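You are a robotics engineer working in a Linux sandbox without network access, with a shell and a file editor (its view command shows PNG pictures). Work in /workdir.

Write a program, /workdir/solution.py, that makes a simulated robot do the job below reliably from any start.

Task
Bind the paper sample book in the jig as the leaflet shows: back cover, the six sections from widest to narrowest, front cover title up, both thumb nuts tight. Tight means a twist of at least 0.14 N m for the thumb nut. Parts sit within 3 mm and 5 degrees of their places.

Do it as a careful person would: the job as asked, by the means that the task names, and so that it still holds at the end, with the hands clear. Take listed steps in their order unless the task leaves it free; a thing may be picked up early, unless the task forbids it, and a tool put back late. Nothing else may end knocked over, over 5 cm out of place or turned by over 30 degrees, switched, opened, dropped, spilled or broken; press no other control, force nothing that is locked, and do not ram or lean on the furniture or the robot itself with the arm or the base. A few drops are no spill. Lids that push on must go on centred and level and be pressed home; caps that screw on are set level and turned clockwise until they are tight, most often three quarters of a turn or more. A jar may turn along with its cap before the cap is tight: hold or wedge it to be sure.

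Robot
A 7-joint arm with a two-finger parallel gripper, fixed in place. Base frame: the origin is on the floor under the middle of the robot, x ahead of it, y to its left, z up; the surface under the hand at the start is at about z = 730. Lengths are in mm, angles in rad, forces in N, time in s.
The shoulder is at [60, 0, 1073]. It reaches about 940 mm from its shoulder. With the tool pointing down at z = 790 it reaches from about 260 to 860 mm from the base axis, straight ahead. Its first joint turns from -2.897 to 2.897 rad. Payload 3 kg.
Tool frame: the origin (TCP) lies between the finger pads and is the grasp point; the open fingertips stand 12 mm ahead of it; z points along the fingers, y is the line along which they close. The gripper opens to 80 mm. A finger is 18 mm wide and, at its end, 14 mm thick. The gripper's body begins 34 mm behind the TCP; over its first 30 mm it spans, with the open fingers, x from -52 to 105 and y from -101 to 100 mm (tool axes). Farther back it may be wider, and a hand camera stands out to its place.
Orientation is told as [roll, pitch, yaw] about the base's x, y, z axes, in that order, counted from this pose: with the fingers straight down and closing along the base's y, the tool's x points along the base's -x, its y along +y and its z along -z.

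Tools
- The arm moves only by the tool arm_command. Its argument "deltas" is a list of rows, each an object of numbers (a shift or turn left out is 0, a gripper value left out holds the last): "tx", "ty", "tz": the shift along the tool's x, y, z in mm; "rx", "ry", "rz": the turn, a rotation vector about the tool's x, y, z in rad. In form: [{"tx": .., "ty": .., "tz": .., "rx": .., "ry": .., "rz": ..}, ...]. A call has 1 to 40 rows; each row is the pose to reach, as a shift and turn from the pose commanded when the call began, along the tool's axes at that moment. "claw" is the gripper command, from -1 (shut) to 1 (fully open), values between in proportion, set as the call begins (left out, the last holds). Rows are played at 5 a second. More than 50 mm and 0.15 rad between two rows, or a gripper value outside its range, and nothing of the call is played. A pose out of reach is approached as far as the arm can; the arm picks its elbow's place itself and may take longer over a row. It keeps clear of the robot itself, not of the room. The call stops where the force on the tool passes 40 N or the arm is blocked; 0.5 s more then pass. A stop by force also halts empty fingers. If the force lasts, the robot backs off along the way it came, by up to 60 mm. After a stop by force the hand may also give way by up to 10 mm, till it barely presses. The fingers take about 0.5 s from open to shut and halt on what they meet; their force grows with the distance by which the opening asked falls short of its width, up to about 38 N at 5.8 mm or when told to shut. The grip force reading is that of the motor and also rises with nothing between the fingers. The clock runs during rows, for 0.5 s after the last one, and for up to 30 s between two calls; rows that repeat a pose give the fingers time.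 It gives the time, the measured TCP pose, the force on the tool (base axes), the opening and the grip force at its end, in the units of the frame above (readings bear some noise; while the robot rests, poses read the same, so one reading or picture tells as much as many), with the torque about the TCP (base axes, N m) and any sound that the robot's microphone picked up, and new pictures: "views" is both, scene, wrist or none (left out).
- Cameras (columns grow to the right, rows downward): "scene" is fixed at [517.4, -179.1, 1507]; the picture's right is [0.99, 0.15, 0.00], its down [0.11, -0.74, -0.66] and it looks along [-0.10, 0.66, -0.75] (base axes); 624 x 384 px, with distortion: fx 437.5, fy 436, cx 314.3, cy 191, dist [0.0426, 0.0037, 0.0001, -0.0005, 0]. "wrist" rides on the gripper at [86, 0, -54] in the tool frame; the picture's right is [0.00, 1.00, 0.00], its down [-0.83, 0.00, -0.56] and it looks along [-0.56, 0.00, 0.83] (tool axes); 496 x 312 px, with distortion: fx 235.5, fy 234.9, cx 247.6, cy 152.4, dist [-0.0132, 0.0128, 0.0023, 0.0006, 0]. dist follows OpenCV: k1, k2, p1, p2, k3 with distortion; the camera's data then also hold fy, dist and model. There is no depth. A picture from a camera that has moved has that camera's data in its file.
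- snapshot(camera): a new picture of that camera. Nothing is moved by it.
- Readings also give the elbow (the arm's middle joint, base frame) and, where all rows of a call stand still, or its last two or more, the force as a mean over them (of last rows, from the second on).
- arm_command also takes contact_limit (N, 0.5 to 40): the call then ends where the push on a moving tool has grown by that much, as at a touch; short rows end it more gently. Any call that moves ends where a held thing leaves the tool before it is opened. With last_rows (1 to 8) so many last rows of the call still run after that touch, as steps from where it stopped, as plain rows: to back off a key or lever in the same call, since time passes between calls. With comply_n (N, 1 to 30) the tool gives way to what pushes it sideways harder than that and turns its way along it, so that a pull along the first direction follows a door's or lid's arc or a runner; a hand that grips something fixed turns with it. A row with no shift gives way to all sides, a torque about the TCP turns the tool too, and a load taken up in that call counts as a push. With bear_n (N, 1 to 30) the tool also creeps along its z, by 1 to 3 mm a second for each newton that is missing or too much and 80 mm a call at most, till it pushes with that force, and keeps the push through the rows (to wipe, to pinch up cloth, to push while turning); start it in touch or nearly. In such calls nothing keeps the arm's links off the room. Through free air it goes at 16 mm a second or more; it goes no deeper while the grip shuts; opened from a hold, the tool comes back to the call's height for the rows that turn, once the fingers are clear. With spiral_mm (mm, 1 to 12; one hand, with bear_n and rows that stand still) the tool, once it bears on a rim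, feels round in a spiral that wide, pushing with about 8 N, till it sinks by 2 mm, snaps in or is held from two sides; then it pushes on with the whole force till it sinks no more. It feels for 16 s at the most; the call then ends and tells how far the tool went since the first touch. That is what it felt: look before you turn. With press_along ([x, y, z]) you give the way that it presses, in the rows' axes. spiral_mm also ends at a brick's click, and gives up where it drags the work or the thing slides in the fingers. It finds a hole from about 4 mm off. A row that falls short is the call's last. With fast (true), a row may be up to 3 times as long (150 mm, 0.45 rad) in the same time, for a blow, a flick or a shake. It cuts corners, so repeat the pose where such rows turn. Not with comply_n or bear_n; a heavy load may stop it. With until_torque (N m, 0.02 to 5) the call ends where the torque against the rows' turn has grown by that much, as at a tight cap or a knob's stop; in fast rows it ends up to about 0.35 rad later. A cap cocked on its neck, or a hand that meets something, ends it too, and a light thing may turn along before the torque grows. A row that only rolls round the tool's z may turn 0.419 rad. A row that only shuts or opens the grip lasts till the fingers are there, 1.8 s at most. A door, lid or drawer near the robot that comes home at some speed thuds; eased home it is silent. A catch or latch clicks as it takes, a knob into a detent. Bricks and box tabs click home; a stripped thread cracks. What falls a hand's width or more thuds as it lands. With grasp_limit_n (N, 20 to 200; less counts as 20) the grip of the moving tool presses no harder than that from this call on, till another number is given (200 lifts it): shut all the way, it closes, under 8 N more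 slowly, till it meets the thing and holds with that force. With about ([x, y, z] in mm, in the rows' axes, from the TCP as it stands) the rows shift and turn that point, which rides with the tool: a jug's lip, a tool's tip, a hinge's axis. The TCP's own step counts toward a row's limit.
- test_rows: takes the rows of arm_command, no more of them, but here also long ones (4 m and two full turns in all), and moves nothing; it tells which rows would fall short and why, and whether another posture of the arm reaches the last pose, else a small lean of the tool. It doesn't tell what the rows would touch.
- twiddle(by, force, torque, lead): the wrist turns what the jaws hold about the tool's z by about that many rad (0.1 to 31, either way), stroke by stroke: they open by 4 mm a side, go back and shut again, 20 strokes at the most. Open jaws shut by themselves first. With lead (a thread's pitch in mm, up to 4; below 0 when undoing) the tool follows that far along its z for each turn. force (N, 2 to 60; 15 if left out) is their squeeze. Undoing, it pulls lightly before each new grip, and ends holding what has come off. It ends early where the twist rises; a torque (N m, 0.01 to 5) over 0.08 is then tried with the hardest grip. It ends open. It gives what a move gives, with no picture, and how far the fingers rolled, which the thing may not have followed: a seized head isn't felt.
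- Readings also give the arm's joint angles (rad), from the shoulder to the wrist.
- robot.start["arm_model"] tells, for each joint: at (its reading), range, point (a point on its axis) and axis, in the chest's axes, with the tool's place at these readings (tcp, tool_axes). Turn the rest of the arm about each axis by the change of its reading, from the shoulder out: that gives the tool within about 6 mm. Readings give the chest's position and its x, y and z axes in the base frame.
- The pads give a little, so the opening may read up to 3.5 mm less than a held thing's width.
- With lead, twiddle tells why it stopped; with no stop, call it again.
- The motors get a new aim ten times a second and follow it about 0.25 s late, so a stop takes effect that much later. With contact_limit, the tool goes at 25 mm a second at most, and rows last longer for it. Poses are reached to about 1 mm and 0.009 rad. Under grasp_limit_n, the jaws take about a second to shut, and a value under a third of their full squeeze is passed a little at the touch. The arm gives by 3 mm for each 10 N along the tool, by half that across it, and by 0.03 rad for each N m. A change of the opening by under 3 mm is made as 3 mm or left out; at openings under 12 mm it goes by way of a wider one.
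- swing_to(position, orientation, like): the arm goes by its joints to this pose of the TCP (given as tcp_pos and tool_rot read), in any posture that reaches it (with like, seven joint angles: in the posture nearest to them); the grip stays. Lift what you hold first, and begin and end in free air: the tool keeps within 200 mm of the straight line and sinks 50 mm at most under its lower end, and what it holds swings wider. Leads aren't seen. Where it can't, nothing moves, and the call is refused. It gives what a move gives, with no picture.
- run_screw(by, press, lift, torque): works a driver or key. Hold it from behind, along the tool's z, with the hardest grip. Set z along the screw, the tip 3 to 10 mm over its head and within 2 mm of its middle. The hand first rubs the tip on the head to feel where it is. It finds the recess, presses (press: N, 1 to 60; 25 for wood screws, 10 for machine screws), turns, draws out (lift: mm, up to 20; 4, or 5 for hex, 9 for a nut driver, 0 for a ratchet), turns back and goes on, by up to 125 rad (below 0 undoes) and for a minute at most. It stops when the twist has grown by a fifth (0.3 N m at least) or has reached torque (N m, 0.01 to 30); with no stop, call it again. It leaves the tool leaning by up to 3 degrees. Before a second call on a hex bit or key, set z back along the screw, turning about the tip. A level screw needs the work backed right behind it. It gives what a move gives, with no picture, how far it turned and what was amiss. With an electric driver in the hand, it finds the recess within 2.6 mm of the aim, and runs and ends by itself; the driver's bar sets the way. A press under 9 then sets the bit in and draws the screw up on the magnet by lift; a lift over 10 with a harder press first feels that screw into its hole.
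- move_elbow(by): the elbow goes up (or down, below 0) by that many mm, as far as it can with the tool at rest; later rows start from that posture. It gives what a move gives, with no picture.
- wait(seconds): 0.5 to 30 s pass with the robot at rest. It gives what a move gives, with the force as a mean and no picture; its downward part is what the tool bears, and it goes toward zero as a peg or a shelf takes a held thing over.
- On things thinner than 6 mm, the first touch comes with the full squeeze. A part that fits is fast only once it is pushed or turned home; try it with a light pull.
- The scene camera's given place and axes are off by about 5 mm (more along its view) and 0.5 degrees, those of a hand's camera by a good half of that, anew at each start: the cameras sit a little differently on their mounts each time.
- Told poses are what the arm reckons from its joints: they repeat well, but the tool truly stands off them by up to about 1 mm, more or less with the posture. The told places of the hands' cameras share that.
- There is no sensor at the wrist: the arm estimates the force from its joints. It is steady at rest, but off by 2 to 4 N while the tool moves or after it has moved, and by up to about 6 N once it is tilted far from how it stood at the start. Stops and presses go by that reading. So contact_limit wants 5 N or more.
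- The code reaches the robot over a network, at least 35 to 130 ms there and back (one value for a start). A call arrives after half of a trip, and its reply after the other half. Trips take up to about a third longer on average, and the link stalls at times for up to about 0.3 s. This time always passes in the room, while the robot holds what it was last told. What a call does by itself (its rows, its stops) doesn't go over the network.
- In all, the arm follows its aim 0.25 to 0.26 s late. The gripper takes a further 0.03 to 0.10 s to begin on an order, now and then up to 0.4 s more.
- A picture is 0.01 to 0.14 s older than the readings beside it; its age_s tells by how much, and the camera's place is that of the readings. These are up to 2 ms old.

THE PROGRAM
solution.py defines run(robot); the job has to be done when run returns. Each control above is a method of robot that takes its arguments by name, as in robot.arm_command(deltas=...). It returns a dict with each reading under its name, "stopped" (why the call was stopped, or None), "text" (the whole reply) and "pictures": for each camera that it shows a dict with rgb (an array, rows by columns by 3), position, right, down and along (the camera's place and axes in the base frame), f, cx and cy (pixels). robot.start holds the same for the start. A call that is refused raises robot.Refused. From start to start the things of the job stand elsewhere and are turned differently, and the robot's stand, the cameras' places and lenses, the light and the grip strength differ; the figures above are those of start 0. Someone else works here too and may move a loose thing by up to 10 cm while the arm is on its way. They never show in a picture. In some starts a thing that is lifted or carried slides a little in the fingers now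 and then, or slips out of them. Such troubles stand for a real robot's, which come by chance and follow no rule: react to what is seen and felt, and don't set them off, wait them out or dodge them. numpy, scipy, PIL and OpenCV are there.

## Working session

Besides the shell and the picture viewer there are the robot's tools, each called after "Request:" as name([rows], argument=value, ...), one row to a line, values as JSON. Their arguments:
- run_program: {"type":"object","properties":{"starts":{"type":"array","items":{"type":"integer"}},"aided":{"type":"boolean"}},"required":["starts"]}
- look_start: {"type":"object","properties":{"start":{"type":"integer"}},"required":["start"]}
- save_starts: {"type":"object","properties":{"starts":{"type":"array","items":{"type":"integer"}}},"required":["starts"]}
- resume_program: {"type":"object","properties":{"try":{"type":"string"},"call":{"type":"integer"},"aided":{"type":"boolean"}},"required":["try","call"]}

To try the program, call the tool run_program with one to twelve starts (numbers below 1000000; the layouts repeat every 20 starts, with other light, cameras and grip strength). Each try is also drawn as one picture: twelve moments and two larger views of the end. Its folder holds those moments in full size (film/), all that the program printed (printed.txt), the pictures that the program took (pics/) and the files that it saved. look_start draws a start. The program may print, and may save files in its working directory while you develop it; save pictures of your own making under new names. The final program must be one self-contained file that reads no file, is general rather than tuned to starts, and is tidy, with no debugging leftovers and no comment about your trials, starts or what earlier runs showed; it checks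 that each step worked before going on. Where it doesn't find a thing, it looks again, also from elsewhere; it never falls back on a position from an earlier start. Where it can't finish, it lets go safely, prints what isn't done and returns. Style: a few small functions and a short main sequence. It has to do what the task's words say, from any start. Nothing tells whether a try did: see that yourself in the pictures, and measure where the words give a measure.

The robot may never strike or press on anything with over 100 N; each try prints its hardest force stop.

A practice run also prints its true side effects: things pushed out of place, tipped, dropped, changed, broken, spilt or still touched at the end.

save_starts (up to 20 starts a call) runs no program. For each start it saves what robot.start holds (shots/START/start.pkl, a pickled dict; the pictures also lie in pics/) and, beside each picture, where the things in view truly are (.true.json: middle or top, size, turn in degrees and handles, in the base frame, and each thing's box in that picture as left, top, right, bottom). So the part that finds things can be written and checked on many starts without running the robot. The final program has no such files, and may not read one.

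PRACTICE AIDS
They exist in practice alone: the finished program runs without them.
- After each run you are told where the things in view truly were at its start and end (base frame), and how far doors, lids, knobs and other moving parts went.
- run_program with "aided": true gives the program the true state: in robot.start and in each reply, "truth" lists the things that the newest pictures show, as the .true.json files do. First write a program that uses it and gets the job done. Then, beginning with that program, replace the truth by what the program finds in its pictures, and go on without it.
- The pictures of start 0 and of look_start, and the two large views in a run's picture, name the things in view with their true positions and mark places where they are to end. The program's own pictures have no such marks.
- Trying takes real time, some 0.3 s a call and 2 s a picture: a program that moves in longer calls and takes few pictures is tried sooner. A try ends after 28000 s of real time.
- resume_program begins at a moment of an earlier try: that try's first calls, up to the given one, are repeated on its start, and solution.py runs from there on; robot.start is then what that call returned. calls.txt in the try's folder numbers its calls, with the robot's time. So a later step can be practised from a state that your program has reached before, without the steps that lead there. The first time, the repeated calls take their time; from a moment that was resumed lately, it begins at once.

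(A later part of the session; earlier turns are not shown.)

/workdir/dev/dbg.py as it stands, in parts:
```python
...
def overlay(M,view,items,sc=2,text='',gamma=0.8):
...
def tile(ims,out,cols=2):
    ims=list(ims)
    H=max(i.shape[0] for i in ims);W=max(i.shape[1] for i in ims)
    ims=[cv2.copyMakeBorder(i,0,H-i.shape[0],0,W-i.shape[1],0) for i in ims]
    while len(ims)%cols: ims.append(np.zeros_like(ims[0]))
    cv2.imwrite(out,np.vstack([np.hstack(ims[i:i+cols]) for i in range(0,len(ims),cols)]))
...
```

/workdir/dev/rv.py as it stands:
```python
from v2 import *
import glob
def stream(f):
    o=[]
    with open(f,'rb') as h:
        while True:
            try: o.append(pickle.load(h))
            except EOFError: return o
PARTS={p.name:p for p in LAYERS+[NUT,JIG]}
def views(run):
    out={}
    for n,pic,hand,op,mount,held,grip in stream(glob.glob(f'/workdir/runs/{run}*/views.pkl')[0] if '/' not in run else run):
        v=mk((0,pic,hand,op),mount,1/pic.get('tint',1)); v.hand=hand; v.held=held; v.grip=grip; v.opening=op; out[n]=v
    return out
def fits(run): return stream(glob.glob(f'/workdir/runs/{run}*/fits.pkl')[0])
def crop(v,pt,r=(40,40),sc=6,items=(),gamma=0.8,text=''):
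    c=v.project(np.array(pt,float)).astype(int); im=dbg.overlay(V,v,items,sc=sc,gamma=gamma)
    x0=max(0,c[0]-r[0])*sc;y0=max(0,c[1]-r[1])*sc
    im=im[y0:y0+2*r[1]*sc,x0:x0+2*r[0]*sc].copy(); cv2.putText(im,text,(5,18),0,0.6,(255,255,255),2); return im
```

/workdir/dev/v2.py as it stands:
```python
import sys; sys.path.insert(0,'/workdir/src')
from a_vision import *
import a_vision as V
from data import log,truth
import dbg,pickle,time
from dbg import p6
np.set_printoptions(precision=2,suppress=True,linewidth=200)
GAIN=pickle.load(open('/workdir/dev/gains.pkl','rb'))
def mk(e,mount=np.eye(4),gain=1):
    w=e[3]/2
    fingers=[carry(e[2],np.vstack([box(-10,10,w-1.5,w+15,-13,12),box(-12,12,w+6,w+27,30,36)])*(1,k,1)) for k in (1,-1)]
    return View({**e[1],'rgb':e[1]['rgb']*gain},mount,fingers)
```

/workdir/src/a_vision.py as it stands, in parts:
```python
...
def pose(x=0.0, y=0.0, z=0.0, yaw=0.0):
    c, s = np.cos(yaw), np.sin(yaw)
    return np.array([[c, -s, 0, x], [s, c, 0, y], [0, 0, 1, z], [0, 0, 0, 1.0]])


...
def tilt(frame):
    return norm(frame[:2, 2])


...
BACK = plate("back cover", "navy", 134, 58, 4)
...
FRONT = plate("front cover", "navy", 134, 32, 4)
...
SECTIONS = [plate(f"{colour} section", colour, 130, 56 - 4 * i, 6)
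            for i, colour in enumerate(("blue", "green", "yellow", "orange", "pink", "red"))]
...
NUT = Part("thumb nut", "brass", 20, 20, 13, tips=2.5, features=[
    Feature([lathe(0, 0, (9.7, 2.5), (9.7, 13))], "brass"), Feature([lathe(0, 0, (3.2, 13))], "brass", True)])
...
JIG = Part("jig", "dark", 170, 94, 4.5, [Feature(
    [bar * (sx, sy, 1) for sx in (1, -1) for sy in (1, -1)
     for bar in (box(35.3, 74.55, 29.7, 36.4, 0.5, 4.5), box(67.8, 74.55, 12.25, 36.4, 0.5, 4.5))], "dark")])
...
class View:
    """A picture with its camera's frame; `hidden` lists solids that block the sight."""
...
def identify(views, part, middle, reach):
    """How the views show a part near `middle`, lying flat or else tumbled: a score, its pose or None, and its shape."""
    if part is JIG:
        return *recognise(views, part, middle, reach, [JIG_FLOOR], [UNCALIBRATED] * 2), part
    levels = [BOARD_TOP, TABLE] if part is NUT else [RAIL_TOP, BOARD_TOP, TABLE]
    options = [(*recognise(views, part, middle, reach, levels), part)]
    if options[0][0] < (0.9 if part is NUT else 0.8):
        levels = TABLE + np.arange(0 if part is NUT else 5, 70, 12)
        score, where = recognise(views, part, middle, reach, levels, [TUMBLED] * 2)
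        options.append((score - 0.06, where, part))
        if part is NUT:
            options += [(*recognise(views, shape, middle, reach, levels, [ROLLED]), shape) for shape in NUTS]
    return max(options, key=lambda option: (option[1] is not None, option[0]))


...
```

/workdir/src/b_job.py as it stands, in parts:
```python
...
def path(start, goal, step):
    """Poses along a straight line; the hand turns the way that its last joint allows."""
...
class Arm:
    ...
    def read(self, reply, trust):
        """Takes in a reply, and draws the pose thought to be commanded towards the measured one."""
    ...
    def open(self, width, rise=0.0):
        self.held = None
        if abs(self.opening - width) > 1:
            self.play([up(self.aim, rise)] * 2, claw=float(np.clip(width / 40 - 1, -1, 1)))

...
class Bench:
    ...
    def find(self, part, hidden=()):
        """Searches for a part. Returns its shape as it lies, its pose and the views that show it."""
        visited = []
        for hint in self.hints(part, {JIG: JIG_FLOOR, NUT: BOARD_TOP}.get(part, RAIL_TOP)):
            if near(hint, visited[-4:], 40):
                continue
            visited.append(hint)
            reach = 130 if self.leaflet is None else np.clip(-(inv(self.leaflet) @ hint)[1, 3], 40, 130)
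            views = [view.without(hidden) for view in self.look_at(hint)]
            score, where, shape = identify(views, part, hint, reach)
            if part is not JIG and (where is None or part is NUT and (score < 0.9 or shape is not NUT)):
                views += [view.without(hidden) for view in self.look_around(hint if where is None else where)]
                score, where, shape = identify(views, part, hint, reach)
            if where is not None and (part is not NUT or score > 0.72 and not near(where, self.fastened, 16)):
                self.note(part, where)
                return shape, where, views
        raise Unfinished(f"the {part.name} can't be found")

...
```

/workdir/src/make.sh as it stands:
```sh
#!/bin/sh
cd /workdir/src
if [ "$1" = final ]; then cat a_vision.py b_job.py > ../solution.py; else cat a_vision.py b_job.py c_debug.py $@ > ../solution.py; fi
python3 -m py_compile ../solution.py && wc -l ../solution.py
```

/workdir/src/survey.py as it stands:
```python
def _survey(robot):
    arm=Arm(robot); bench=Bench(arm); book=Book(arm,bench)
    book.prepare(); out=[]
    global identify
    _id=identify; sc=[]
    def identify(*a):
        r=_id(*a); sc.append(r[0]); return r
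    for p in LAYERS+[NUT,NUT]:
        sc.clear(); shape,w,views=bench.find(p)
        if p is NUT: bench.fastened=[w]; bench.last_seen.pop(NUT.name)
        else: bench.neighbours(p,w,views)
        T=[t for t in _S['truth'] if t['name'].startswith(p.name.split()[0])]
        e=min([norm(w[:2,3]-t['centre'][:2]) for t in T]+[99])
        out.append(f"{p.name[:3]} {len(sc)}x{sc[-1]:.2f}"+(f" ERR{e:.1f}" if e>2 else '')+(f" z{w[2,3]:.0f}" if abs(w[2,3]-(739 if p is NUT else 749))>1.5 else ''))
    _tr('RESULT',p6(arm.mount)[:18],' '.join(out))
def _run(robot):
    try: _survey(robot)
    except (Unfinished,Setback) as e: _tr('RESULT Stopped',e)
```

View /workdir/v/b1.png

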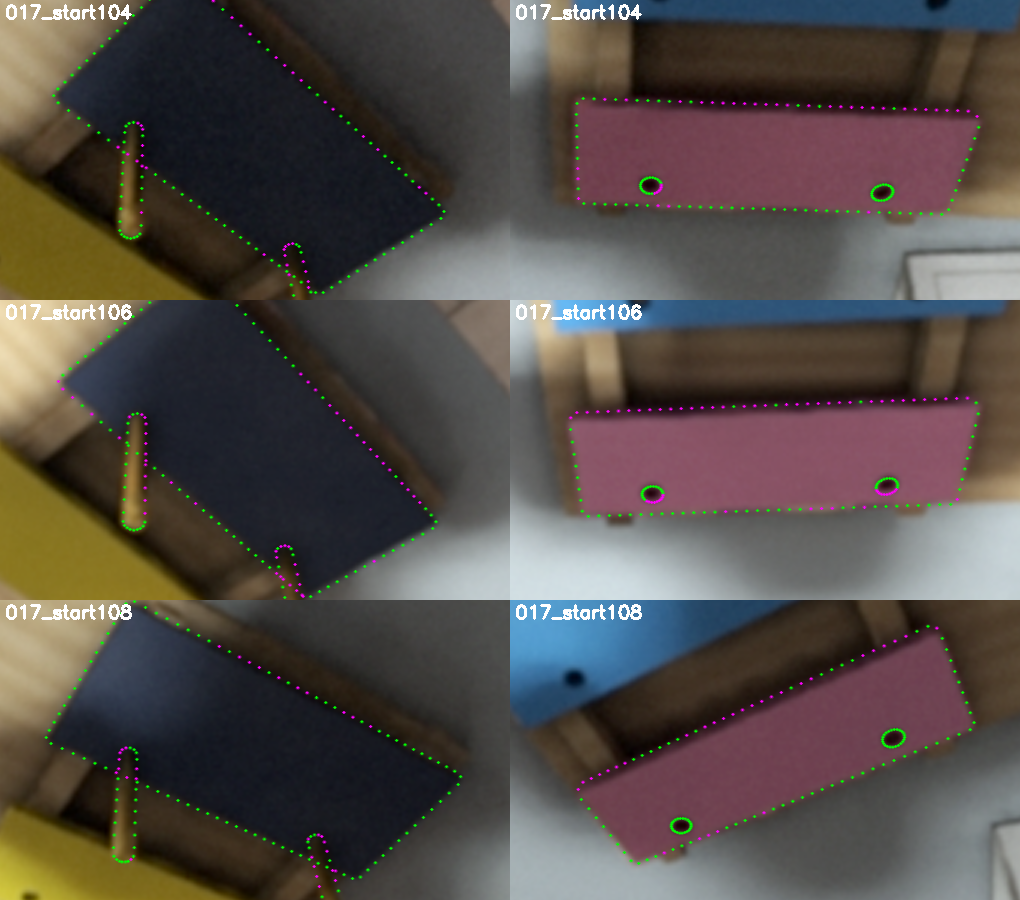

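```bash
cd /workdir/src; python3 - <<'E'
b=open('b_job.py').read(); a=open('a_vision.py').read()
def sub(s,old,new):
    assert s.count(old)==1,(s.count(old),old)
    return s.replace(old,new)
b=sub(b,'''            if part is not JIG and (where is None or part is NUT and (score < 0.9 or shape is not NUT)):
''','''            doubtful = where is None or shape is not part or tilt(where) > 0.03 or score < (0.9 if part is NUT else 0.68)
            if doubtful and part is not JIG:
''')
a=sub(a,"options.append((score - 0.06, where, part))","options.append((score - 0.08, where, part))")
open('b_job.py','w').write(b); open('a_vision.py','w').write(a)
E
./make.sh survey.py
```

```text
1258 ../solution.py
```

Request:
run_program(starts=[101,108,113,114,115,116,117,118,119,120,121,127], aided=true)

```text
start 101: the program ran to its end; ended at 135 s after 77 calls; force stops 0; side effects: none; picture: runs/018_start101/film.png
truly, at the start (base frame, mm): binding jig middle [402.0, 579.0, 739.0], turned 50.0 degrees; back cover middle [125.0, 661.0, 775.0], turned -52.0 degrees; blue paper section middle [590.0, 387.0, 752.0], turned -50.0 degrees; green paper section middle [311.0, 805.0, 752.0], turned -52.0 degrees; yellow paper section middle [192.0, 713.0, 752.0], turned -52.0 degrees; orange paper section middle [479.0, 293.0, 752.0], turned -50.0 degrees; pink paper section middle [651.0, 439.0, 752.0], turned -50.0 degrees; red paper section middle [251.0, 758.0, 752.0], turned -52.0 degrees; front cover middle [532.0, 338.0, 751.0], turned -50.0 degrees; thumb nut middle [260.0, 644.0, 745.0], turned -52.0 degrees; thumb nut middle [487.0, 425.0, 745.0], turned -50.0 degrees
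truly, at the end (base frame, mm): binding jig middle [402.0, 579.0, 739.0], turned 50.0 degrees; back cover middle [125.0, 661.0, 775.0], turned -52.0 degrees; green paper section middle [311.0, 805.0, 752.0], turned -52.0 degrees; yellow paper section middle [192.0, 713.0, 752.0], turned -52.0 degrees; red paper section middle [251.0, 758.0, 752.0], turned -52.0 degrees; thumb nut middle [260.0, 644.0, 745.0], turned -52.0 degrees; left paper board middle [229.0, 716.0, 739.0], turned -52.0 degrees; right paper board middle [551.0, 380.0, 739.0], turned -50.0 degrees

start 108: the program ran to its end; ended at 142 s after 78 calls; force stops 0; side effects: none; picture: runs/018_start108/film.png
truly, at the start (base frame, mm): binding jig middle [424.0, 467.0, 739.0], turned -45.0 degrees; back cover middle [176.0, 563.0, 775.0], turned -41.0 degrees; blue paper section middle [652.0, 286.0, 752.0], turned -31.0 degrees; green paper section middle [331.0, 740.0, 752.0], turned -41.0 degrees; yellow paper section middle [232.0, 627.0, 752.0], turned -41.0 degrees; orange paper section middle [576.0, 162.0, 752.0], turned -31.0 degrees; pink paper section middle [693.0, 355.0, 752.0], turned -31.0 degrees; red paper section middle [281.0, 682.0, 752.0], turned -41.0 degrees; front cover middle [612.0, 221.0, 751.0], turned -31.0 degrees; thumb nut middle [311.0, 572.0, 745.0], turned -41.0 degrees; thumb nut middle [542.0, 290.0, 745.0], turned -31.0 degrees; right paper board middle [617.0, 268.0, 739.0], turned -31.0 degrees
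truly, at the end (base frame, mm): binding jig middle [424.0, 467.0, 739.0], turned -45.0 degrees; back cover middle [176.0, 563.0, 775.0], turned -41.0 degrees; green paper section middle [331.0, 740.0, 752.0], turned -41.0 degrees; yellow paper section middle [232.0, 627.0, 752.0], turned -41.0 degrees; red paper section middle [281.0, 682.0, 752.0], turned -41.0 degrees; thumb nut middle [311.0, 572.0, 745.0], turned -41.0 degrees; thumb nut middle [542.0, 290.0, 745.0], turned -31.0 degrees; left paper board middle [267.0, 637.0, 739.0], turned -41.0 degrees; sample book leaflet middle [608.0, 681.0, 863.0], turned -46.0 degrees

start 113: the program ran to its end; ended at 138 s after 78 calls; force stops 0; side effects: none; picture: runs/018_start113/film.png
truly, at the start (base frame, mm): binding jig middle [374.0, 544.0, 739.0], turned 38.0 degrees; back cover middle [74.0, 647.0, 775.0], turned -55.0 degrees; blue paper section middle [579.0, 361.0, 752.0], turned -38.0 degrees; green paper section middle [267.0, 782.0, 752.0], turned -55.0 degrees; yellow paper section middle [144.0, 696.0, 752.0], turned -55.0 degrees; orange paper section middle [490.0, 246.0, 752.0], turned -38.0 degrees; pink paper section middle [628.0, 425.0, 752.0], turned -38.0 degrees; red paper section middle [204.0, 739.0, 752.0], turned -55.0 degrees; front cover middle [533.0, 301.0, 751.0], turned -38.0 degrees; thumb nut middle [208.0, 624.0, 745.0], turned -55.0 degrees; thumb nut middle [470.0, 378.0, 745.0], turned -38.0 degrees; right paper board middle [543.0, 347.0, 739.0], turned -38.0 degrees
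truly, at the end (base frame, mm): binding jig middle [374.0, 544.0, 739.0], turned 38.0 degrees; back cover middle [74.0, 647.0, 775.0], turned -55.0 degrees; blue paper section middle [579.0, 361.0, 752.0], turned -38.0 degrees; green paper section middle [267.0, 782.0, 752.0], turned -55.0 degrees; yellow paper section middle [144.0, 696.0, 752.0], turned -55.0 degrees; orange paper section middle [490.0, 246.0, 752.0], turned -38.0 degrees; pink paper section middle [628.0, 425.0, 752.0], turned -38.0 degrees; red paper section middle [204.0, 739.0, 752.0], turned -55.0 degrees; front cover middle [533.0, 301.0, 751.0], turned -38.0 degrees; thumb nut middle [208.0, 624.0, 745.0], turned -55.0 degrees; thumb nut middle [470.0, 378.0, 745.0], turned -38.0 degrees; left paper board middle [181.0, 697.0, 739.0], turned -55.0 degrees; sample book leaflet middle [518.0, 774.0, 863.0], turned -45.0 degrees

start 114: the program ran to its end; ended at 127 s after 78 calls; force stops 0; side effects: none; picture: runs/018_start114/film.png
truly, at the start (base frame, mm): binding jig middle [297.0, 568.0, 739.0], turned 134.0 degrees; back cover middle [54.0, 660.0, 775.0], turned -45.0 degrees; blue paper section middle [513.0, 404.0, 752.0], turned -60.0 degrees; green paper section middle [220.0, 826.0, 752.0], turned -45.0 degrees; yellow paper section middle [114.0, 720.0, 752.0], turned -45.0 degrees; orange paper section middle [386.0, 330.0, 752.0], turned -60.0 degrees; pink paper section middle [582.0, 444.0, 752.0], turned -60.0 degrees; red paper section middle [166.0, 772.0, 752.0], turned -45.0 degrees; front cover middle [447.0, 366.0, 751.0], turned -60.0 degrees; thumb nut middle [190.0, 660.0, 745.0], turned -45.0 degrees; thumb nut middle [418.0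, 460.0, 745.0], turned -60.0 degrees; right paper board middle [473.0, 404.0, 739.0], turned -60.0 degrees
truly, at the end (base frame, mm): binding jig middle [297.0, 568.0, 739.0], turned 134.0 degrees; back cover middle [54.0, 660.0, 775.0], turned -45.0 degrees; blue paper section middle [513.0, 404.0, 752.0], turned -60.0 degrees; green paper section middle [220.0, 826.0, 752.0], turned -45.0 degrees; yellow paper section middle [114.0, 720.0, 752.0], turned -45.0 degrees; orange paper section middle [386.0, 330.0, 752.0], turned -60.0 degrees; red paper section middle [166.0, 772.0, 752.0], turned -45.0 degrees; front cover middle [447.0, 366.0, 751.0], turned -60.0 degrees; thumb nut middle [190.0, 660.0, 745.0], turned -45.0 degrees; left paper board middle [150.0, 728.0, 739.0], turned -45.0 degrees; sample book leaflet middle [467.0, 819.0, 863.0], turned -43.0 degrees; right paper board middle [473.0, 404.0, 739.0], turned -60.0 degrees

start 115: the program ran to its end; ended at 212 s after 97 calls; force stops 0; side effects: none; picture: runs/018_start115/film.png
truly, at the start (base frame, mm): binding jig middle [386.0, 553.0, 739.0], turned -164.0 degrees; back cover middle [121.0, 675.0, 775.0], turned -59.0 degrees; blue paper section middle [578.0, 417.0, 752.0], turned -40.0 degrees; green paper section middle [322.0, 796.0, 752.0], turned -59.0 degrees; yellow paper section middle [194.0, 719.0, 752.0], turned -59.0 degrees; orange paper section middle [484.0, 305.0, 752.0], turned -40.0 degrees; pink paper section middle [629.0, 478.0, 752.0], turned -40.0 degrees; red paper section middle [257.0, 757.0, 752.0], turned -59.0 degrees; front cover middle [529.0, 359.0, 751.0], turned -40.0 degrees; thumb nut middle [253.0, 642.0, 745.0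], turned -59.0 degrees; thumb nut middle [472.0, 460.0, 745.0], turned -147.0 degrees
truly, at the end (base frame, mm): binding jig middle [386.0, 553.0, 739.0], turned -164.0 degrees; back cover middle [121.0, 675.0, 775.0], turned -59.0 degrees; blue paper section middle [578.0, 417.0, 752.0], turned -40.0 degrees; green paper section middle [322.0, 796.0, 752.0], turned -59.0 degrees; yellow paper section middle [194.0, 719.0, 752.0], turned -59.0 degrees; pink paper section middle [629.0, 478.0, 752.0], turned -40.0 degrees; red paper section middle [257.0, 757.0, 752.0], turned -59.0 degrees; front cover middle [529.0, 359.0, 751.0], turned -40.0 degrees; thumb nut middle [253.0, 642.0, 745.0], turned -59.0 degrees; left paper board middle [231.0, 718.0, 739.0], turned -59.0 degrees; right paper board middle [541.0, 404.0, 739.0], turned -40.0 degrees; sample book leaflet middle [585.0, 767.0, 863.0], turned -44.0 degrees

start 116: the program ran to its end; ended at 174 s after 87 calls; force stops 0; side effects: none; picture: runs/018_start116/film.png
truly, at the start (base frame, mm): binding jig middle [396.0, 554.0, 739.0], turned -110.0 degrees; back cover middle [157.0, 640.0, 775.0], turned -42.0 degrees; blue paper section middle [637.0, 359.0, 752.0], turned -59.0 degrees; green paper section middle [315.0, 814.0, 752.0], turned -42.0 degrees; yellow paper section middle [214.0, 703.0, 752.0], turned -42.0 degrees; orange paper section middle [511.0, 284.0, 752.0], turned -59.0 degrees; pink paper section middle [705.0, 400.0, 752.0], turned -59.0 degrees; red paper section middle [264.0, 758.0, 752.0], turned -42.0 degrees; front cover middle [571.0, 320.0, 751.0], turned -59.0 degrees; thumb nut middle [293.0, 647.0, 745.0], turned -42.0 degrees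; thumb nut middle [541.0, 414.0, 745.0], turned -59.0 degrees; right paper board middle [597.0, 359.0, 739.0], turned -59.0 degrees
truly, at the end (base frame, mm): binding jig middle [396.0, 554.0, 739.0], turned -110.0 degrees; back cover middle [157.0, 640.0, 775.0], turned -42.0 degrees; green paper section middle [315.0, 814.0, 752.0], turned -42.0 degrees; yellow paper section middle [214.0, 703.0, 752.0], turned -42.0 degrees; orange paper section middle [511.0, 284.0, 752.0], turned -59.0 degrees; red paper section middle [264.0, 758.0, 752.0], turned -42.0 degrees; front cover middle [571.0, 320.0, 751.0], turned -59.0 degrees; thumb nut middle [293.0, 647.0, 745.0], turned -42.0 degrees; thumb nut middle [541.0, 414.0, 745.0], turned -59.0 degrees; left paper board middle [250.0, 713.0, 739.0], turned -42.0 degrees; sample book leaflet middle [626.0, 739.0, 863.0], turned -45.0 degrees

start 117: the program ran to its end; ended at 140 s after 80 calls; force stops 0; side effects: none; picture: runs/018_start117/film.png
truly, at the start (base frame, mm): binding jig middle [367.0, 439.0, 739.0], turned -168.0 degrees; back cover middle [131.0, 518.0, 775.0], turned -44.0 degrees; blue paper section middle [583.0, 272.0, 752.0], turned -63.0 degrees; green paper section middle [295.0, 686.0, 752.0], turned -44.0 degrees; yellow paper section middle [190.0, 579.0, 752.0], turned -44.0 degrees; orange paper section middle [453.0, 206.0, 752.0], turned -63.0 degrees; pink paper section middle [654.0, 309.0, 752.0], turned -63.0 degrees; red paper section middle [242.0, 632.0, 752.0], turned -44.0 degrees; front cover middle [515.0, 238.0, 751.0], turned -63.0 degrees; thumb nut middle [266.0, 520.0, 745.0], turned -44.0 degrees; thumb nut middle [491.0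, 333.0, 745.0], turned -63.0 degrees
truly, at the end (base frame, mm): binding jig middle [367.0, 439.0, 739.0], turned -168.0 degrees; back cover middle [131.0, 518.0, 775.0], turned -44.0 degrees; blue paper section middle [583.0, 272.0, 752.0], turned -63.0 degrees; green paper section middle [295.0, 686.0, 752.0], turned -44.0 degrees; yellow paper section middle [190.0, 579.0, 752.0], turned -44.0 degrees; orange paper section middle [453.0, 206.0, 752.0], turned -63.0 degrees; pink paper section middle [654.0, 309.0, 752.0], turned -63.0 degrees; red paper section middle [242.0, 632.0, 752.0], turned -44.0 degrees; front cover middle [515.0, 238.0, 751.0], turned -63.0 degrees; thumb nut middle [266.0, 520.0, 745.0], turned -44.0 degrees; thumb nut middle [491.0, 333.0, 745.0], turned -63.0 degrees; left paper board middle [226.0, 587.0, 739.0], turned -44.0 degrees; sample book leaflet middle [590.0, 633.0, 863.0], turned -45.0 degrees; right paper board middle [543.0, 275.0, 739.0], turned -63.0 degrees

start 118: the program ran to its end; ended at 129 s after 77 calls; force stops 0; side effects: none; picture: runs/018_start118/film.png
truly, at the start (base frame, mm): binding jig middle [296.0, 578.0, 739.0], turned -108.0 degrees; back cover middle [64.0, 680.0, 775.0], turned -46.0 degrees; blue paper section middle [500.0, 402.0, 752.0], turned -50.0 degrees; green paper section middle [232.0, 844.0, 752.0], turned -46.0 degrees; yellow paper section middle [125.0, 740.0, 752.0], turned -46.0 degrees; orange paper section middle [388.0, 308.0, 752.0], turned -50.0 degrees; pink paper section middle [562.0, 453.0, 752.0], turned -50.0 degrees; red paper section middle [178.0, 791.0, 752.0], turned -46.0 degrees; front cover middle [442.0, 353.0,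 751.0], turned -50.0 degrees; thumb nut middle [200.0, 678.0, 745.0], turned -46.0 degrees; thumb nut middle [387.0, 433.0, 745.0], turned -25.0 degrees; right paper board middle [461.0, 396.0, 739.0], turned -50.0 degrees; sample book leaflet middle [520.0, 774.0, 863.0], turned -45.0 degrees
truly, at the end (base frame, mm): binding jig middle [296.0, 578.0, 739.0], turned -108.0 degrees; back cover middle [64.0, 680.0, 775.0], turned -46.0 degrees; blue paper section middle [500.0, 402.0, 752.0], turned -50.0 degrees; green paper section middle [232.0, 844.0, 752.0], turned -46.0 degrees; yellow paper section middle [125.0, 740.0, 752.0], turned -46.0 degrees; orange paper section middle [388.0, 308.0, 752.0], turned -50.0 degrees; red paper section middle [178.0, 791.0, 752.0], turned -46.0 degrees; thumb nut middle [200.0, 678.0, 745.0], turned -46.0 degrees; left paper board middle [161.0, 747.0, 739.0], turned -46.0 degrees; sample book leaflet middle [520.0, 774.0, 863.0], turned -45.0 degrees; right paper board middle [461.0, 396.0, 739.0], turned -50.0 degrees

start 119: the program ran to its end; ended at 138 s after 77 calls; force stops 0; side effects: none; picture: runs/018_start119/film.png
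truly, at the start (base frame, mm): binding jig middle [381.0, 537.0, 739.0], turned -121.0 degrees; back cover middle [108.0, 635.0, 775.0], turned -42.0 degrees; blue paper section middle [570.0, 372.0, 752.0], turned -55.0 degrees; green paper section middle [265.0, 810.0, 752.0], turned -42.0 degrees; yellow paper section middle [165.0, 698.0, 752.0], turned -42.0 degrees; orange paper section middle [450.0, 289.0, 752.0], turned -55.0 degrees; pink paper section middle [636.0, 418.0, 752.0], turned -55.0 degrees; red paper section middle [215.0, 753.0, 752.0], turned -42.0 degrees; front cover middle [507.0, 329.0, 751.0], turned -55.0 degrees; thumb nut middle [263.0, 644.0, 745.0], turned -142.0 degrees; thumb nut middle [471.0, 421.0, 745.0], turned -55.0 degrees; left paper board middle [201.0, 708.0, 739.0], turned -42.0 degrees; right paper board middle [530.0, 369.0, 739.0], turned -55.0 degrees
truly, at the end (base frame, mm): binding jig middle [381.0, 537.0, 739.0], turned -121.0 degrees; back cover middle [108.0, 635.0, 775.0], turned -42.0 degrees; blue paper section middle [570.0, 372.0, 752.0], turned -55.0 degrees; green paper section middle [265.0, 810.0, 752.0], turned -42.0 degrees; orange paper section middle [450.0, 289.0, 752.0], turned -55.0 degrees; pink paper section middle [636.0, 418.0, 752.0], turned -55.0 degrees; front cover middle [507.0, 329.0, 751.0], turned -55.0 degrees; thumb nut middle [471.0, 421.0, 745.0], turned -55.0 degrees; right paper board middle [530.0, 369.0, 739.0], turned -55.0 degrees; sample book leaflet middle [555.0, 739.0, 863.0], turned -45.0 degrees

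start 120: the program ran to its end; ended at 174 s after 91 calls; force stops 0; side effects: none; picture: runs/018_start120/film.png
truly, at the start (base frame, mm): binding jig middle [402.0, 504.0, 739.0], turned 128.0 degrees; back cover middle [134.0, 593.0, 775.0], turned -45.0 degrees; blue paper section middle [597.0, 322.0, 752.0], turned -39.0 degrees; green paper section middle [300.0, 759.0, 752.0], turned -45.0 degrees; yellow paper section middle [194.0, 653.0, 752.0], turned -45.0 degrees; orange paper section middle [505.0, 209.0, 752.0], turned -39.0 degrees; pink paper section middle [648.0, 384.0, 752.0], turned -39.0 degrees; red paper section middle [246.0, 706.0, 752.0], turned -45.0 degrees; front cover middle [549.0, 263.0, 751.0], turned -39.0 degrees; thumb nut middle [269.0, 593.0, 745.0], turned -45.0 degrees; thumb nut middle [489.0, 341.0, 745.0], turned -39.0 degrees; right paper board middle [560.0, 309.0, 739.0], turned -39.0 degrees; left paper board middle [230.0, 661.0, 739.0], turned -45.0 degrees; sample book leaflet middle [532.0, 739.0, 863.0], turned -47.0 degrees
truly, at the end (base frame, mm): binding jig middle [402.0, 504.0, 739.0], turned 128.0 degrees; back cover middle [134.0, 593.0, 775.0], turned -45.0 degrees; blue paper section middle [597.0, 322.0, 752.0], turned -39.0 degrees; green paper section middle [300.0, 759.0, 752.0], turned -45.0 degrees; yellow paper section middle [194.0, 653.0, 752.0], turned -45.0 degrees; orange paper section middle [505.0, 209.0, 752.0], turned -39.0 degrees; pink paper section middle [648.0, 384.0, 752.0], turned -39.0 degrees; red paper section middle [246.0, 706.0, 752.0], turned -45.0 degrees; front cover middle [549.0, 263.0, 751.0], turned -39.0 degrees; thumb nut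 middle [269.0, 593.0, 745.0], turned -45.0 degrees; thumb nut middle [489.0, 341.0, 745.0], turned -39.0 degrees; right paper board middle [560.0, 309.0, 739.0], turned -39.0 degrees

start 121: the program ran to its end; ended at 127 s after 77 calls; force stops 0; side effects: none; picture: runs/018_start121/film.png
truly, at the start (base frame, mm): binding jig middle [402.0, 579.0, 739.0], turned 50.0 degrees; back cover middle [125.0, 661.0, 775.0], turned -52.0 degrees; blue paper section middle [590.0, 387.0, 752.0], turned -50.0 degrees; green paper section middle [311.0, 805.0, 752.0], turned -52.0 degrees; yellow paper section middle [192.0, 713.0, 752.0], turned -52.0 degrees; orange paper section middle [479.0, 293.0, 752.0], turned -50.0 degrees; pink paper section middle [651.0, 439.0, 752.0], turned -50.0 degrees; red paper section middle [251.0, 758.0, 752.0], turned -52.0 degrees; front cover middle [532.0, 338.0, 751.0], turned -50.0 degrees; thumb nut middle [260.0, 644.0, 745.0], turned -52.0 degrees; thumb nut middle [487.0, 425.0, 745.0], turned -50.0 degrees; left paper board middle [229.0, 716.0, 739.0], turned -52.0 degrees
truly, at the end (base frame, mm): binding jig middle [402.0, 579.0, 739.0], turned 50.0 degrees; back cover middle [125.0, 661.0, 775.0], turned -52.0 degrees; blue paper section middle [590.0, 387.0, 752.0], turned -50.0 degrees; green paper section middle [311.0, 805.0, 752.0], turned -52.0 degrees; yellow paper section middle [192.0, 713.0, 752.0], turned -52.0 degrees; orange paper section middle [479.0, 293.0, 752.0], turned -50.0 degrees; pink paper section middle [651.0, 439.0, 752.0], turned -50.0 degrees; red paper section middle [251.0, 758.0, 752.0], turned -52.0 degrees; front cover middle [532.0, 338.0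, 751.0], turned -50.0 degrees; thumb nut middle [260.0, 644.0, 745.0], turned -52.0 degrees; thumb nut middle [487.0, 425.0, 745.0], turned -50.0 degrees; left paper board middle [229.0, 716.0, 739.0], turned -52.0 degrees; right paper board middle [551.0, 381.0, 739.0], turned -50.0 degrees

start 127: the program ran to its end; ended at 187 s after 86 calls; force stops 0; side effects: none; picture: runs/018_start127/film.png
truly, at the start (base frame, mm): binding jig middle [495.0, 537.0, 739.0], turned -45.0 degrees; back cover middle [251.0, 623.0, 775.0], turned -37.0 degrees; blue paper section middle [694.0, 391.0, 752.0], turned -49.0 degrees; green paper section middle [391.0, 812.0, 752.0], turned -37.0 degrees; yellow paper section middle [302.0, 691.0, 752.0], turned -37.0 degrees; orange paper section middle [583.0, 295.0, 752.0], turned -49.0 degrees; pink paper section middle [754.0, 443.0, 752.0], turned -49.0 degrees; red paper section middle [346.0, 751.0, 752.0], turned -37.0 degrees; front cover middle [636.0, 341.0, 751.0], turned -49.0 degrees; thumb nut middle [386.0, 643.0, 745.0], turned -37.0 degrees; thumb nut middle [590.0, 428.0, 745.0], turned -49.0 degrees; right paper board middle [655.0, 383.0, 739.0], turned -49.0 degrees
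truly, at the end (base frame, mm): binding jig middle [495.0, 537.0, 739.0], turned -45.0 degrees; back cover middle [251.0, 623.0, 775.0], turned -37.0 degrees; blue paper section middle [694.0, 391.0, 752.0], turned -49.0 degrees; green paper section middle [391.0, 812.0, 752.0], turned -37.0 degrees; yellow paper section middle [302.0, 691.0, 752.0], turned -37.0 degrees; orange paper section middle [583.0, 295.0, 752.0], turned -49.0 degrees; red paper section middle [346.0, 751.0, 752.0], turned -37.0 degrees; front cover middle [636.0, 341.0, 751.0], turned -49.0 degrees; thumb nut middle [386.0, 643.0, 745.0], turned -37.0 degrees; left paper board middle [337.0, 704.0, 739.0], turned -37.0 degrees; sample book leaflet middle [696.0, 739.0, 863.0], turned -45.0 degrees; right paper board middle [655.0, 383.0, 739.0], turned -49.0 degrees
```

```bash
cd /workdir/runs; for d in 018_*; do echo -n "${d#018_start} "; grep -h RESULT $d/trace.txt | sed 's/.*RESULT//'; done; grep -h "fit jig" 018_*/trace.txt | awk '{print $NF}' | tr '\n' ' '
```

```text
101  [-1.70 3.03 3.29 r bac 1x0.79 blu 1x0.98 gre 1x0.94 yel 1x0.89 ora 1x0.98 pin 1x0.95 red 1x0.91 fro 1x0.94 thu 1x1.00 thu 1x1.00
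108  [-0.75 0.74 -2.76  bac 1x0.72 blu 1x0.85 gre 1x0.86 yel 1x0.83 ora 1x0.84 pin 1x0.83 red 1x0.88 fro 1x0.91 thu 1x0.96 thu 1x0.99
113  [-2.53 1.65 -3.79  bac 1x0.88 blu 1x0.99 gre 1x0.91 yel 1x0.92 ora 1x0.97 pin 1x0.97 red 1x0.90 fro 1x0.98 thu 1x1.00 thu 1x1.00
114  [-1.71 -1.11 -5.79 bac 1x0.82 blu 1x0.99 gre 1x0.92 yel 1x0.87 ora 1x0.96 pin 1x0.96 red 1x0.88 fro 1x0.91 thu 1x0.99 thu 1x0.99
115  [-1.64 2.70 -1.58  bac 2x0.65 blu 1x0.86 gre 2x0.64 ERR7.6 z743 yel 1x0.87 ora 2x0.75 pin 1x0.85 red 1x0.84 fro 1x0.89 thu 1x0.98 thu 1x1.00
116  [0.47 1.86 -0.27 r bac 2x0.77 blu 1x0.86 gre 1x0.87 yel 1x0.85 ora 1x0.84 pin 1x0.81 red 1x0.88 fro 1x0.89 thu 1x0.97 thu 1x0.99
117  [0.86 0.81 1.86 r0 bac 1x0.76 blu 1x0.88 gre 1x0.90 yel 1x0.86 ora 1x0.88 pin 1x0.89 red 1x0.89 fro 1x0.87 thu 1x0.96 thu 1x1.00
118  [-0.36 -1.03 0.16  bac 1x0.86 blu 1x0.99 gre 1x0.96 yel 1x0.89 ora 1x0.97 pin 1x0.96 red 1x0.90 fro 1x0.96 thu 1x0.98 thu 1x0.97
119  [0.73 0.02 3.33 r- bac 1x0.68 blu 1x0.89 gre 1x0.84 yel 1x0.84 ora 1x0.90 pin 1x0.88 red 1x0.87 fro 1x0.84 thu 1x0.96 thu 1x0.95
120  [-0.22 -0.54 -1.89 bac 1x0.84 blu 1x0.97 gre 1x0.93 yel 1x0.87 ora 1x0.92 pin 1x0.96 red 1x0.92 fro 2x0.68 ERR99.0 z739 thu 1x0.96 thu 2x0.98
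121  [-0.76 -1.42 4.08  bac 1x0.85 blu 1x1.00 gre 1x0.97 yel 1x0.91 ora 1x0.96 pin 1x0.97 red 1x0.92 fro 1x0.96 thu 1x1.00 thu 1x1.00
127  [-0.70 -2.51 2.02  bac 1x0.81 blu 1x0.87 z751 gre 1x0.98 yel 1x0.96 z747 ora 1x0.99 pin 1x0.95 z747 red 1x0.98 fro 1x0.94 thu 2x0.87 thu 1x0.99
[0.93] [0.93] [0.95] [0.95] [0.95] [0.95] [0.93] [0.93] [0.77] [0.76] [0.96] [0.96] [0.98] [0.98] [0.96] [0.96] [0.88] [0.88] [0.99] [0.99] [0.98] [0.98] [0.97] [0.97] 
```

```bash
cd /workdir/dev; for s in 115 120 127; do echo == $s; grep -E "recognise|-> find|calibrate" ../runs/018_start$s/trace.txt | grep -E "calibrate|$( [ $s = 115 ] && echo 'back|green' || ([ $s = 120 ] && echo front || echo 'blue|yellow|pink'))" | cut -c1-130| head -14; done; cat > /tmp/b2.py <<'E'
import sys,re; sys.path.insert(0,'/workdir/dev')
from rv import *
def found(run,name):
    l=[l for l in open(f'/workdir/runs/{run}/trace.txt') if '-> find '+name in l][0]
    x=l.split('[')[2].strip(']\n').split(); T=pose(*map(float,x[:3])); T[:3,:3]=Rotation.from_euler('xyz',[float(k[1:]) for k in x[3:]],degrees=True).as_matrix()
    return int(l[1:].split()[0]),T
if __name__=='__main__':
  ims=[]
  for run,part in (('018_start115',BACK),('018_start115',SECTIONS[0+1]),('018_start120',FRONT)):
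    vs=views(run); n,w=found(run,part.name)
    six=[vs[k] for k in vs if k<=n][-6:]
    ims+=[crop(v,w[:3,3],(110,70),2,[(part,w)],text=f"{run} {v.picture['n']}") for v in six[1::2]]
  vs=views('018_start115'); f=[f for f in fits('018_start115') if f[1]=='jig'][1]
  for n in f[0][3::3]:
    v=View(vs[n].picture,vs[max(vs)].mount,vs[n].hidden); ims.append(dbg.overlay(V,v,[(JIG,f[3])],sc=1,text=str(n)))
  dbg.tile(ims,'/workdir/v/b2.png',3)
E
python3 /tmp/b2.py
```

```text
== 115
[0 0s 0.0m] calibrate
[38 51s 2.6m]   -> calibrate [-1.64 2.70 -1.58 r0.18 p-0.01 y0.07]
[42 57s 3.0m]   recognise back cover   2 0.62 [122.59 676.88 749.07 r-0.05 p-0.01 y-59.32]
[42 57s 3.3m]   recognise back cover  tumbled 2 0.65 [122.30 677.09 748.45 r-1.04 p0.01 y-59.01]
[51 78s 4.3m]   recognise back cover   6 0.65 [120.93 676.46 748.61 r-0.09 p0.14 y-59.61]
[51 78s 4.5m]   recognise back cover  tumbled 6 0.64 [120.92 676.47 748.58 r-0.15 p0.19 y-59.61]
[51 78s 4.5m]   -> find back cover  [120.93 676.46 748.61 r-0.09 p0.14 y-59.61]
[61 121s 7.1m]   recognise green section   2 0.60 [323.99 798.51 748.82 r-0.05 p0.16 y-59.53]
[61 121s 7.2m]   recognise green section  tumbled 2 0.72 [324.79 803.10 742.86 r-3.13 p2.50 y-57.42]
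[61 121s 7.2m]   recognise green section   2 0.60 [323.99 798.51 748.82 r-0.05 p0.16 y-59.53]
[61 121s 7.3m]   recognise green section  tumbled 2 0.72 [324.78 803.07 742.89 r-3.14 p2.49 y-57.43]
[61 121s 7.3m]   -> find green section  [324.78 803.07 742.89 r-3.14 p2.49 y-57.43]
[65 134s 8.0m]   recognise back cover   2 0.84 [121.37 676.52 748.44 r-0.05 p0.02 y-59.26]
[65 134s 8.0m]   recognise green section   2 0.93 [323.79 796.01 749.28 r-0.01 p-0.07 y-58.91]
== 120
[0 0s 0.0m] calibrate
[37 51s 2.6m]   -> calibrate [-0.22 -0.54 -1.89 r-0.13 p0.38 y-0.25]
[45 71s 4.2m]   recognise front cover   2 0.97 [548.59 263.56 748.94 r0.00 p0.09 y-39.26]
[57 96s 6.0m]   recognise front cover   2 0.89 [548.18 263.93 748.87 r-0.03 p0.02 y-39.23]
[61 102s 6.4m]   recognise front cover   2 0.99 [548.51 263.35 748.44 r0.03 p0.03 y-39.06]
[65 110s 6.8m]   recognise front cover   2 0.72 [172.27 572.77 749.50 r-0.00 p0.03 y-44.76]
[69 118s 7.3m]   recognise front cover   2 0.60 False
[69 118s 7.3m]   recognise front cover  tumbled 2 0.60 False
[78 137s 8.4m]   recognise front cover   6 0.68 [124.29 591.14 738.95 r-0.01 p-0.01 y136.05]
[78 137s 8.5m]   recognise front cover  tumbled 6 0.66 [124.12 584.64 747.69 r-9.33 p-0.06 y-44.86]
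[78 137s 8.5m]   -> find front cover  [124.29 591.14 738.95 r-0.01 p-0.01 y136.05]
== 127
[0 0s 0.0m] calibrate
[38 54s 3.0m]   -> calibrate [-0.70 -2.51 2.02 r0.12 p-0.30 y0.39]
[42 60s 3.5m]   recognise yellow section   2 0.98 [301.58 691.14 748.67 r-0.03 p-0.02 y-36.94]
[46 72s 4.3m]   recognise blue section   2 0.87 [693.85 389.51 750.65 r-0.02 p0.07 y-49.05]
[46 72s 4.3m]   -> find blue section  [693.85 389.51 750.65 r-0.02 p0.07 y-49.05]
[46 72s 4.4m]   recognise pink section   2 0.85 [755.11 441.66 749.80 r-0.01 p-0.03 y-49.26]
[50 83s 5.0m]   recognise yellow section   2 0.85 [301.81 691.94 748.90 r-0.02 p0.09 y-36.77]
[54 88s 5.4m]   recognise yellow section   2 0.96 [303.05 692.52 747.17 r-0.03 p0.04 y-36.64]
[54 88s 5.4m]   -> find yellow section  [303.05 692.52 747.17 r-0.03 p0.04 y-36.64]
[58 99s 6.0m]   recognise blue section   2 1.00 [694.02 390.04 748.80 r-0.07 p-0.01 y-49.19]
[62 105s 6.4m]   recognise pink section   2 0.95 [753.98 443.88 747.46 r-0.05 p-0.03 y-49.25]
[62 105s 6.4m]   -> find pink section  [753.98 443.88 747.46 r-0.05 p-0.03 y-49.25]
[62 105s 6.4m]   recognise blue section   2 0.97 [692.97 391.44 747.37 r-0.03 p-0.08 y-49.28]
[66 114s 6.9m]   recognise yellow section   2 0.93 [302.20 691.87 747.86 r0.00 p-0.05 y-36.89]Traceback (most recent call last):
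  File "/tmp/b2.py", line 12, in <module>
    ims+=[crop(v,w[:3,3],(110,70),2,[(part,w)],text=f"{run} {v.picture['n']}") for v in six[1::2]]
          ~~~~^^^^^^^^^^^^^^^^^^^^^^^^^^^^^^^^^^^^^^^^^^^^^^^^^^^^^^^^^^^^^^^^
  File "/workdir/dev/rv.py", line 19, in crop
    im=im[y0:y0+2*r[1]*sc,x0:x0+2*r[0]*sc].copy(); cv2.putText(im,text,(5,18),0,0.6,(255,255,255),2); return im
                                                   ~~~~~~~~~~~^^^^^^^^^^^^^^^^^^^^^^^^^^^^^^^^^^^^^^
cv2.error: OpenCV(4.12.0) :-1: error: (-5:Bad argument) in function 'putText'
> Overload resolution failed:
>  - Layout of the output array img is incompatible with cv::Mat
>  - Expected Ptr<cv::UMat> for argument 'img'
```

View /workdir/v/b2.png

```text
The path /workdir/v/b2.png does not exist. Please provide a valid path.
```

```bash
cd /workdir/dev; sed -i 's/    im=im\[y0:y0+2\*r\[1\]\*sc/    x0=min(x0,im.shape[1]-2*r[0]*sc);y0=min(y0,im.shape[0]-2*r[1]*sc)\n    im=im[y0:y0+2*r[1]*sc/' rv.py; python3 /tmp/b2.py
```

```text
(no output)
```

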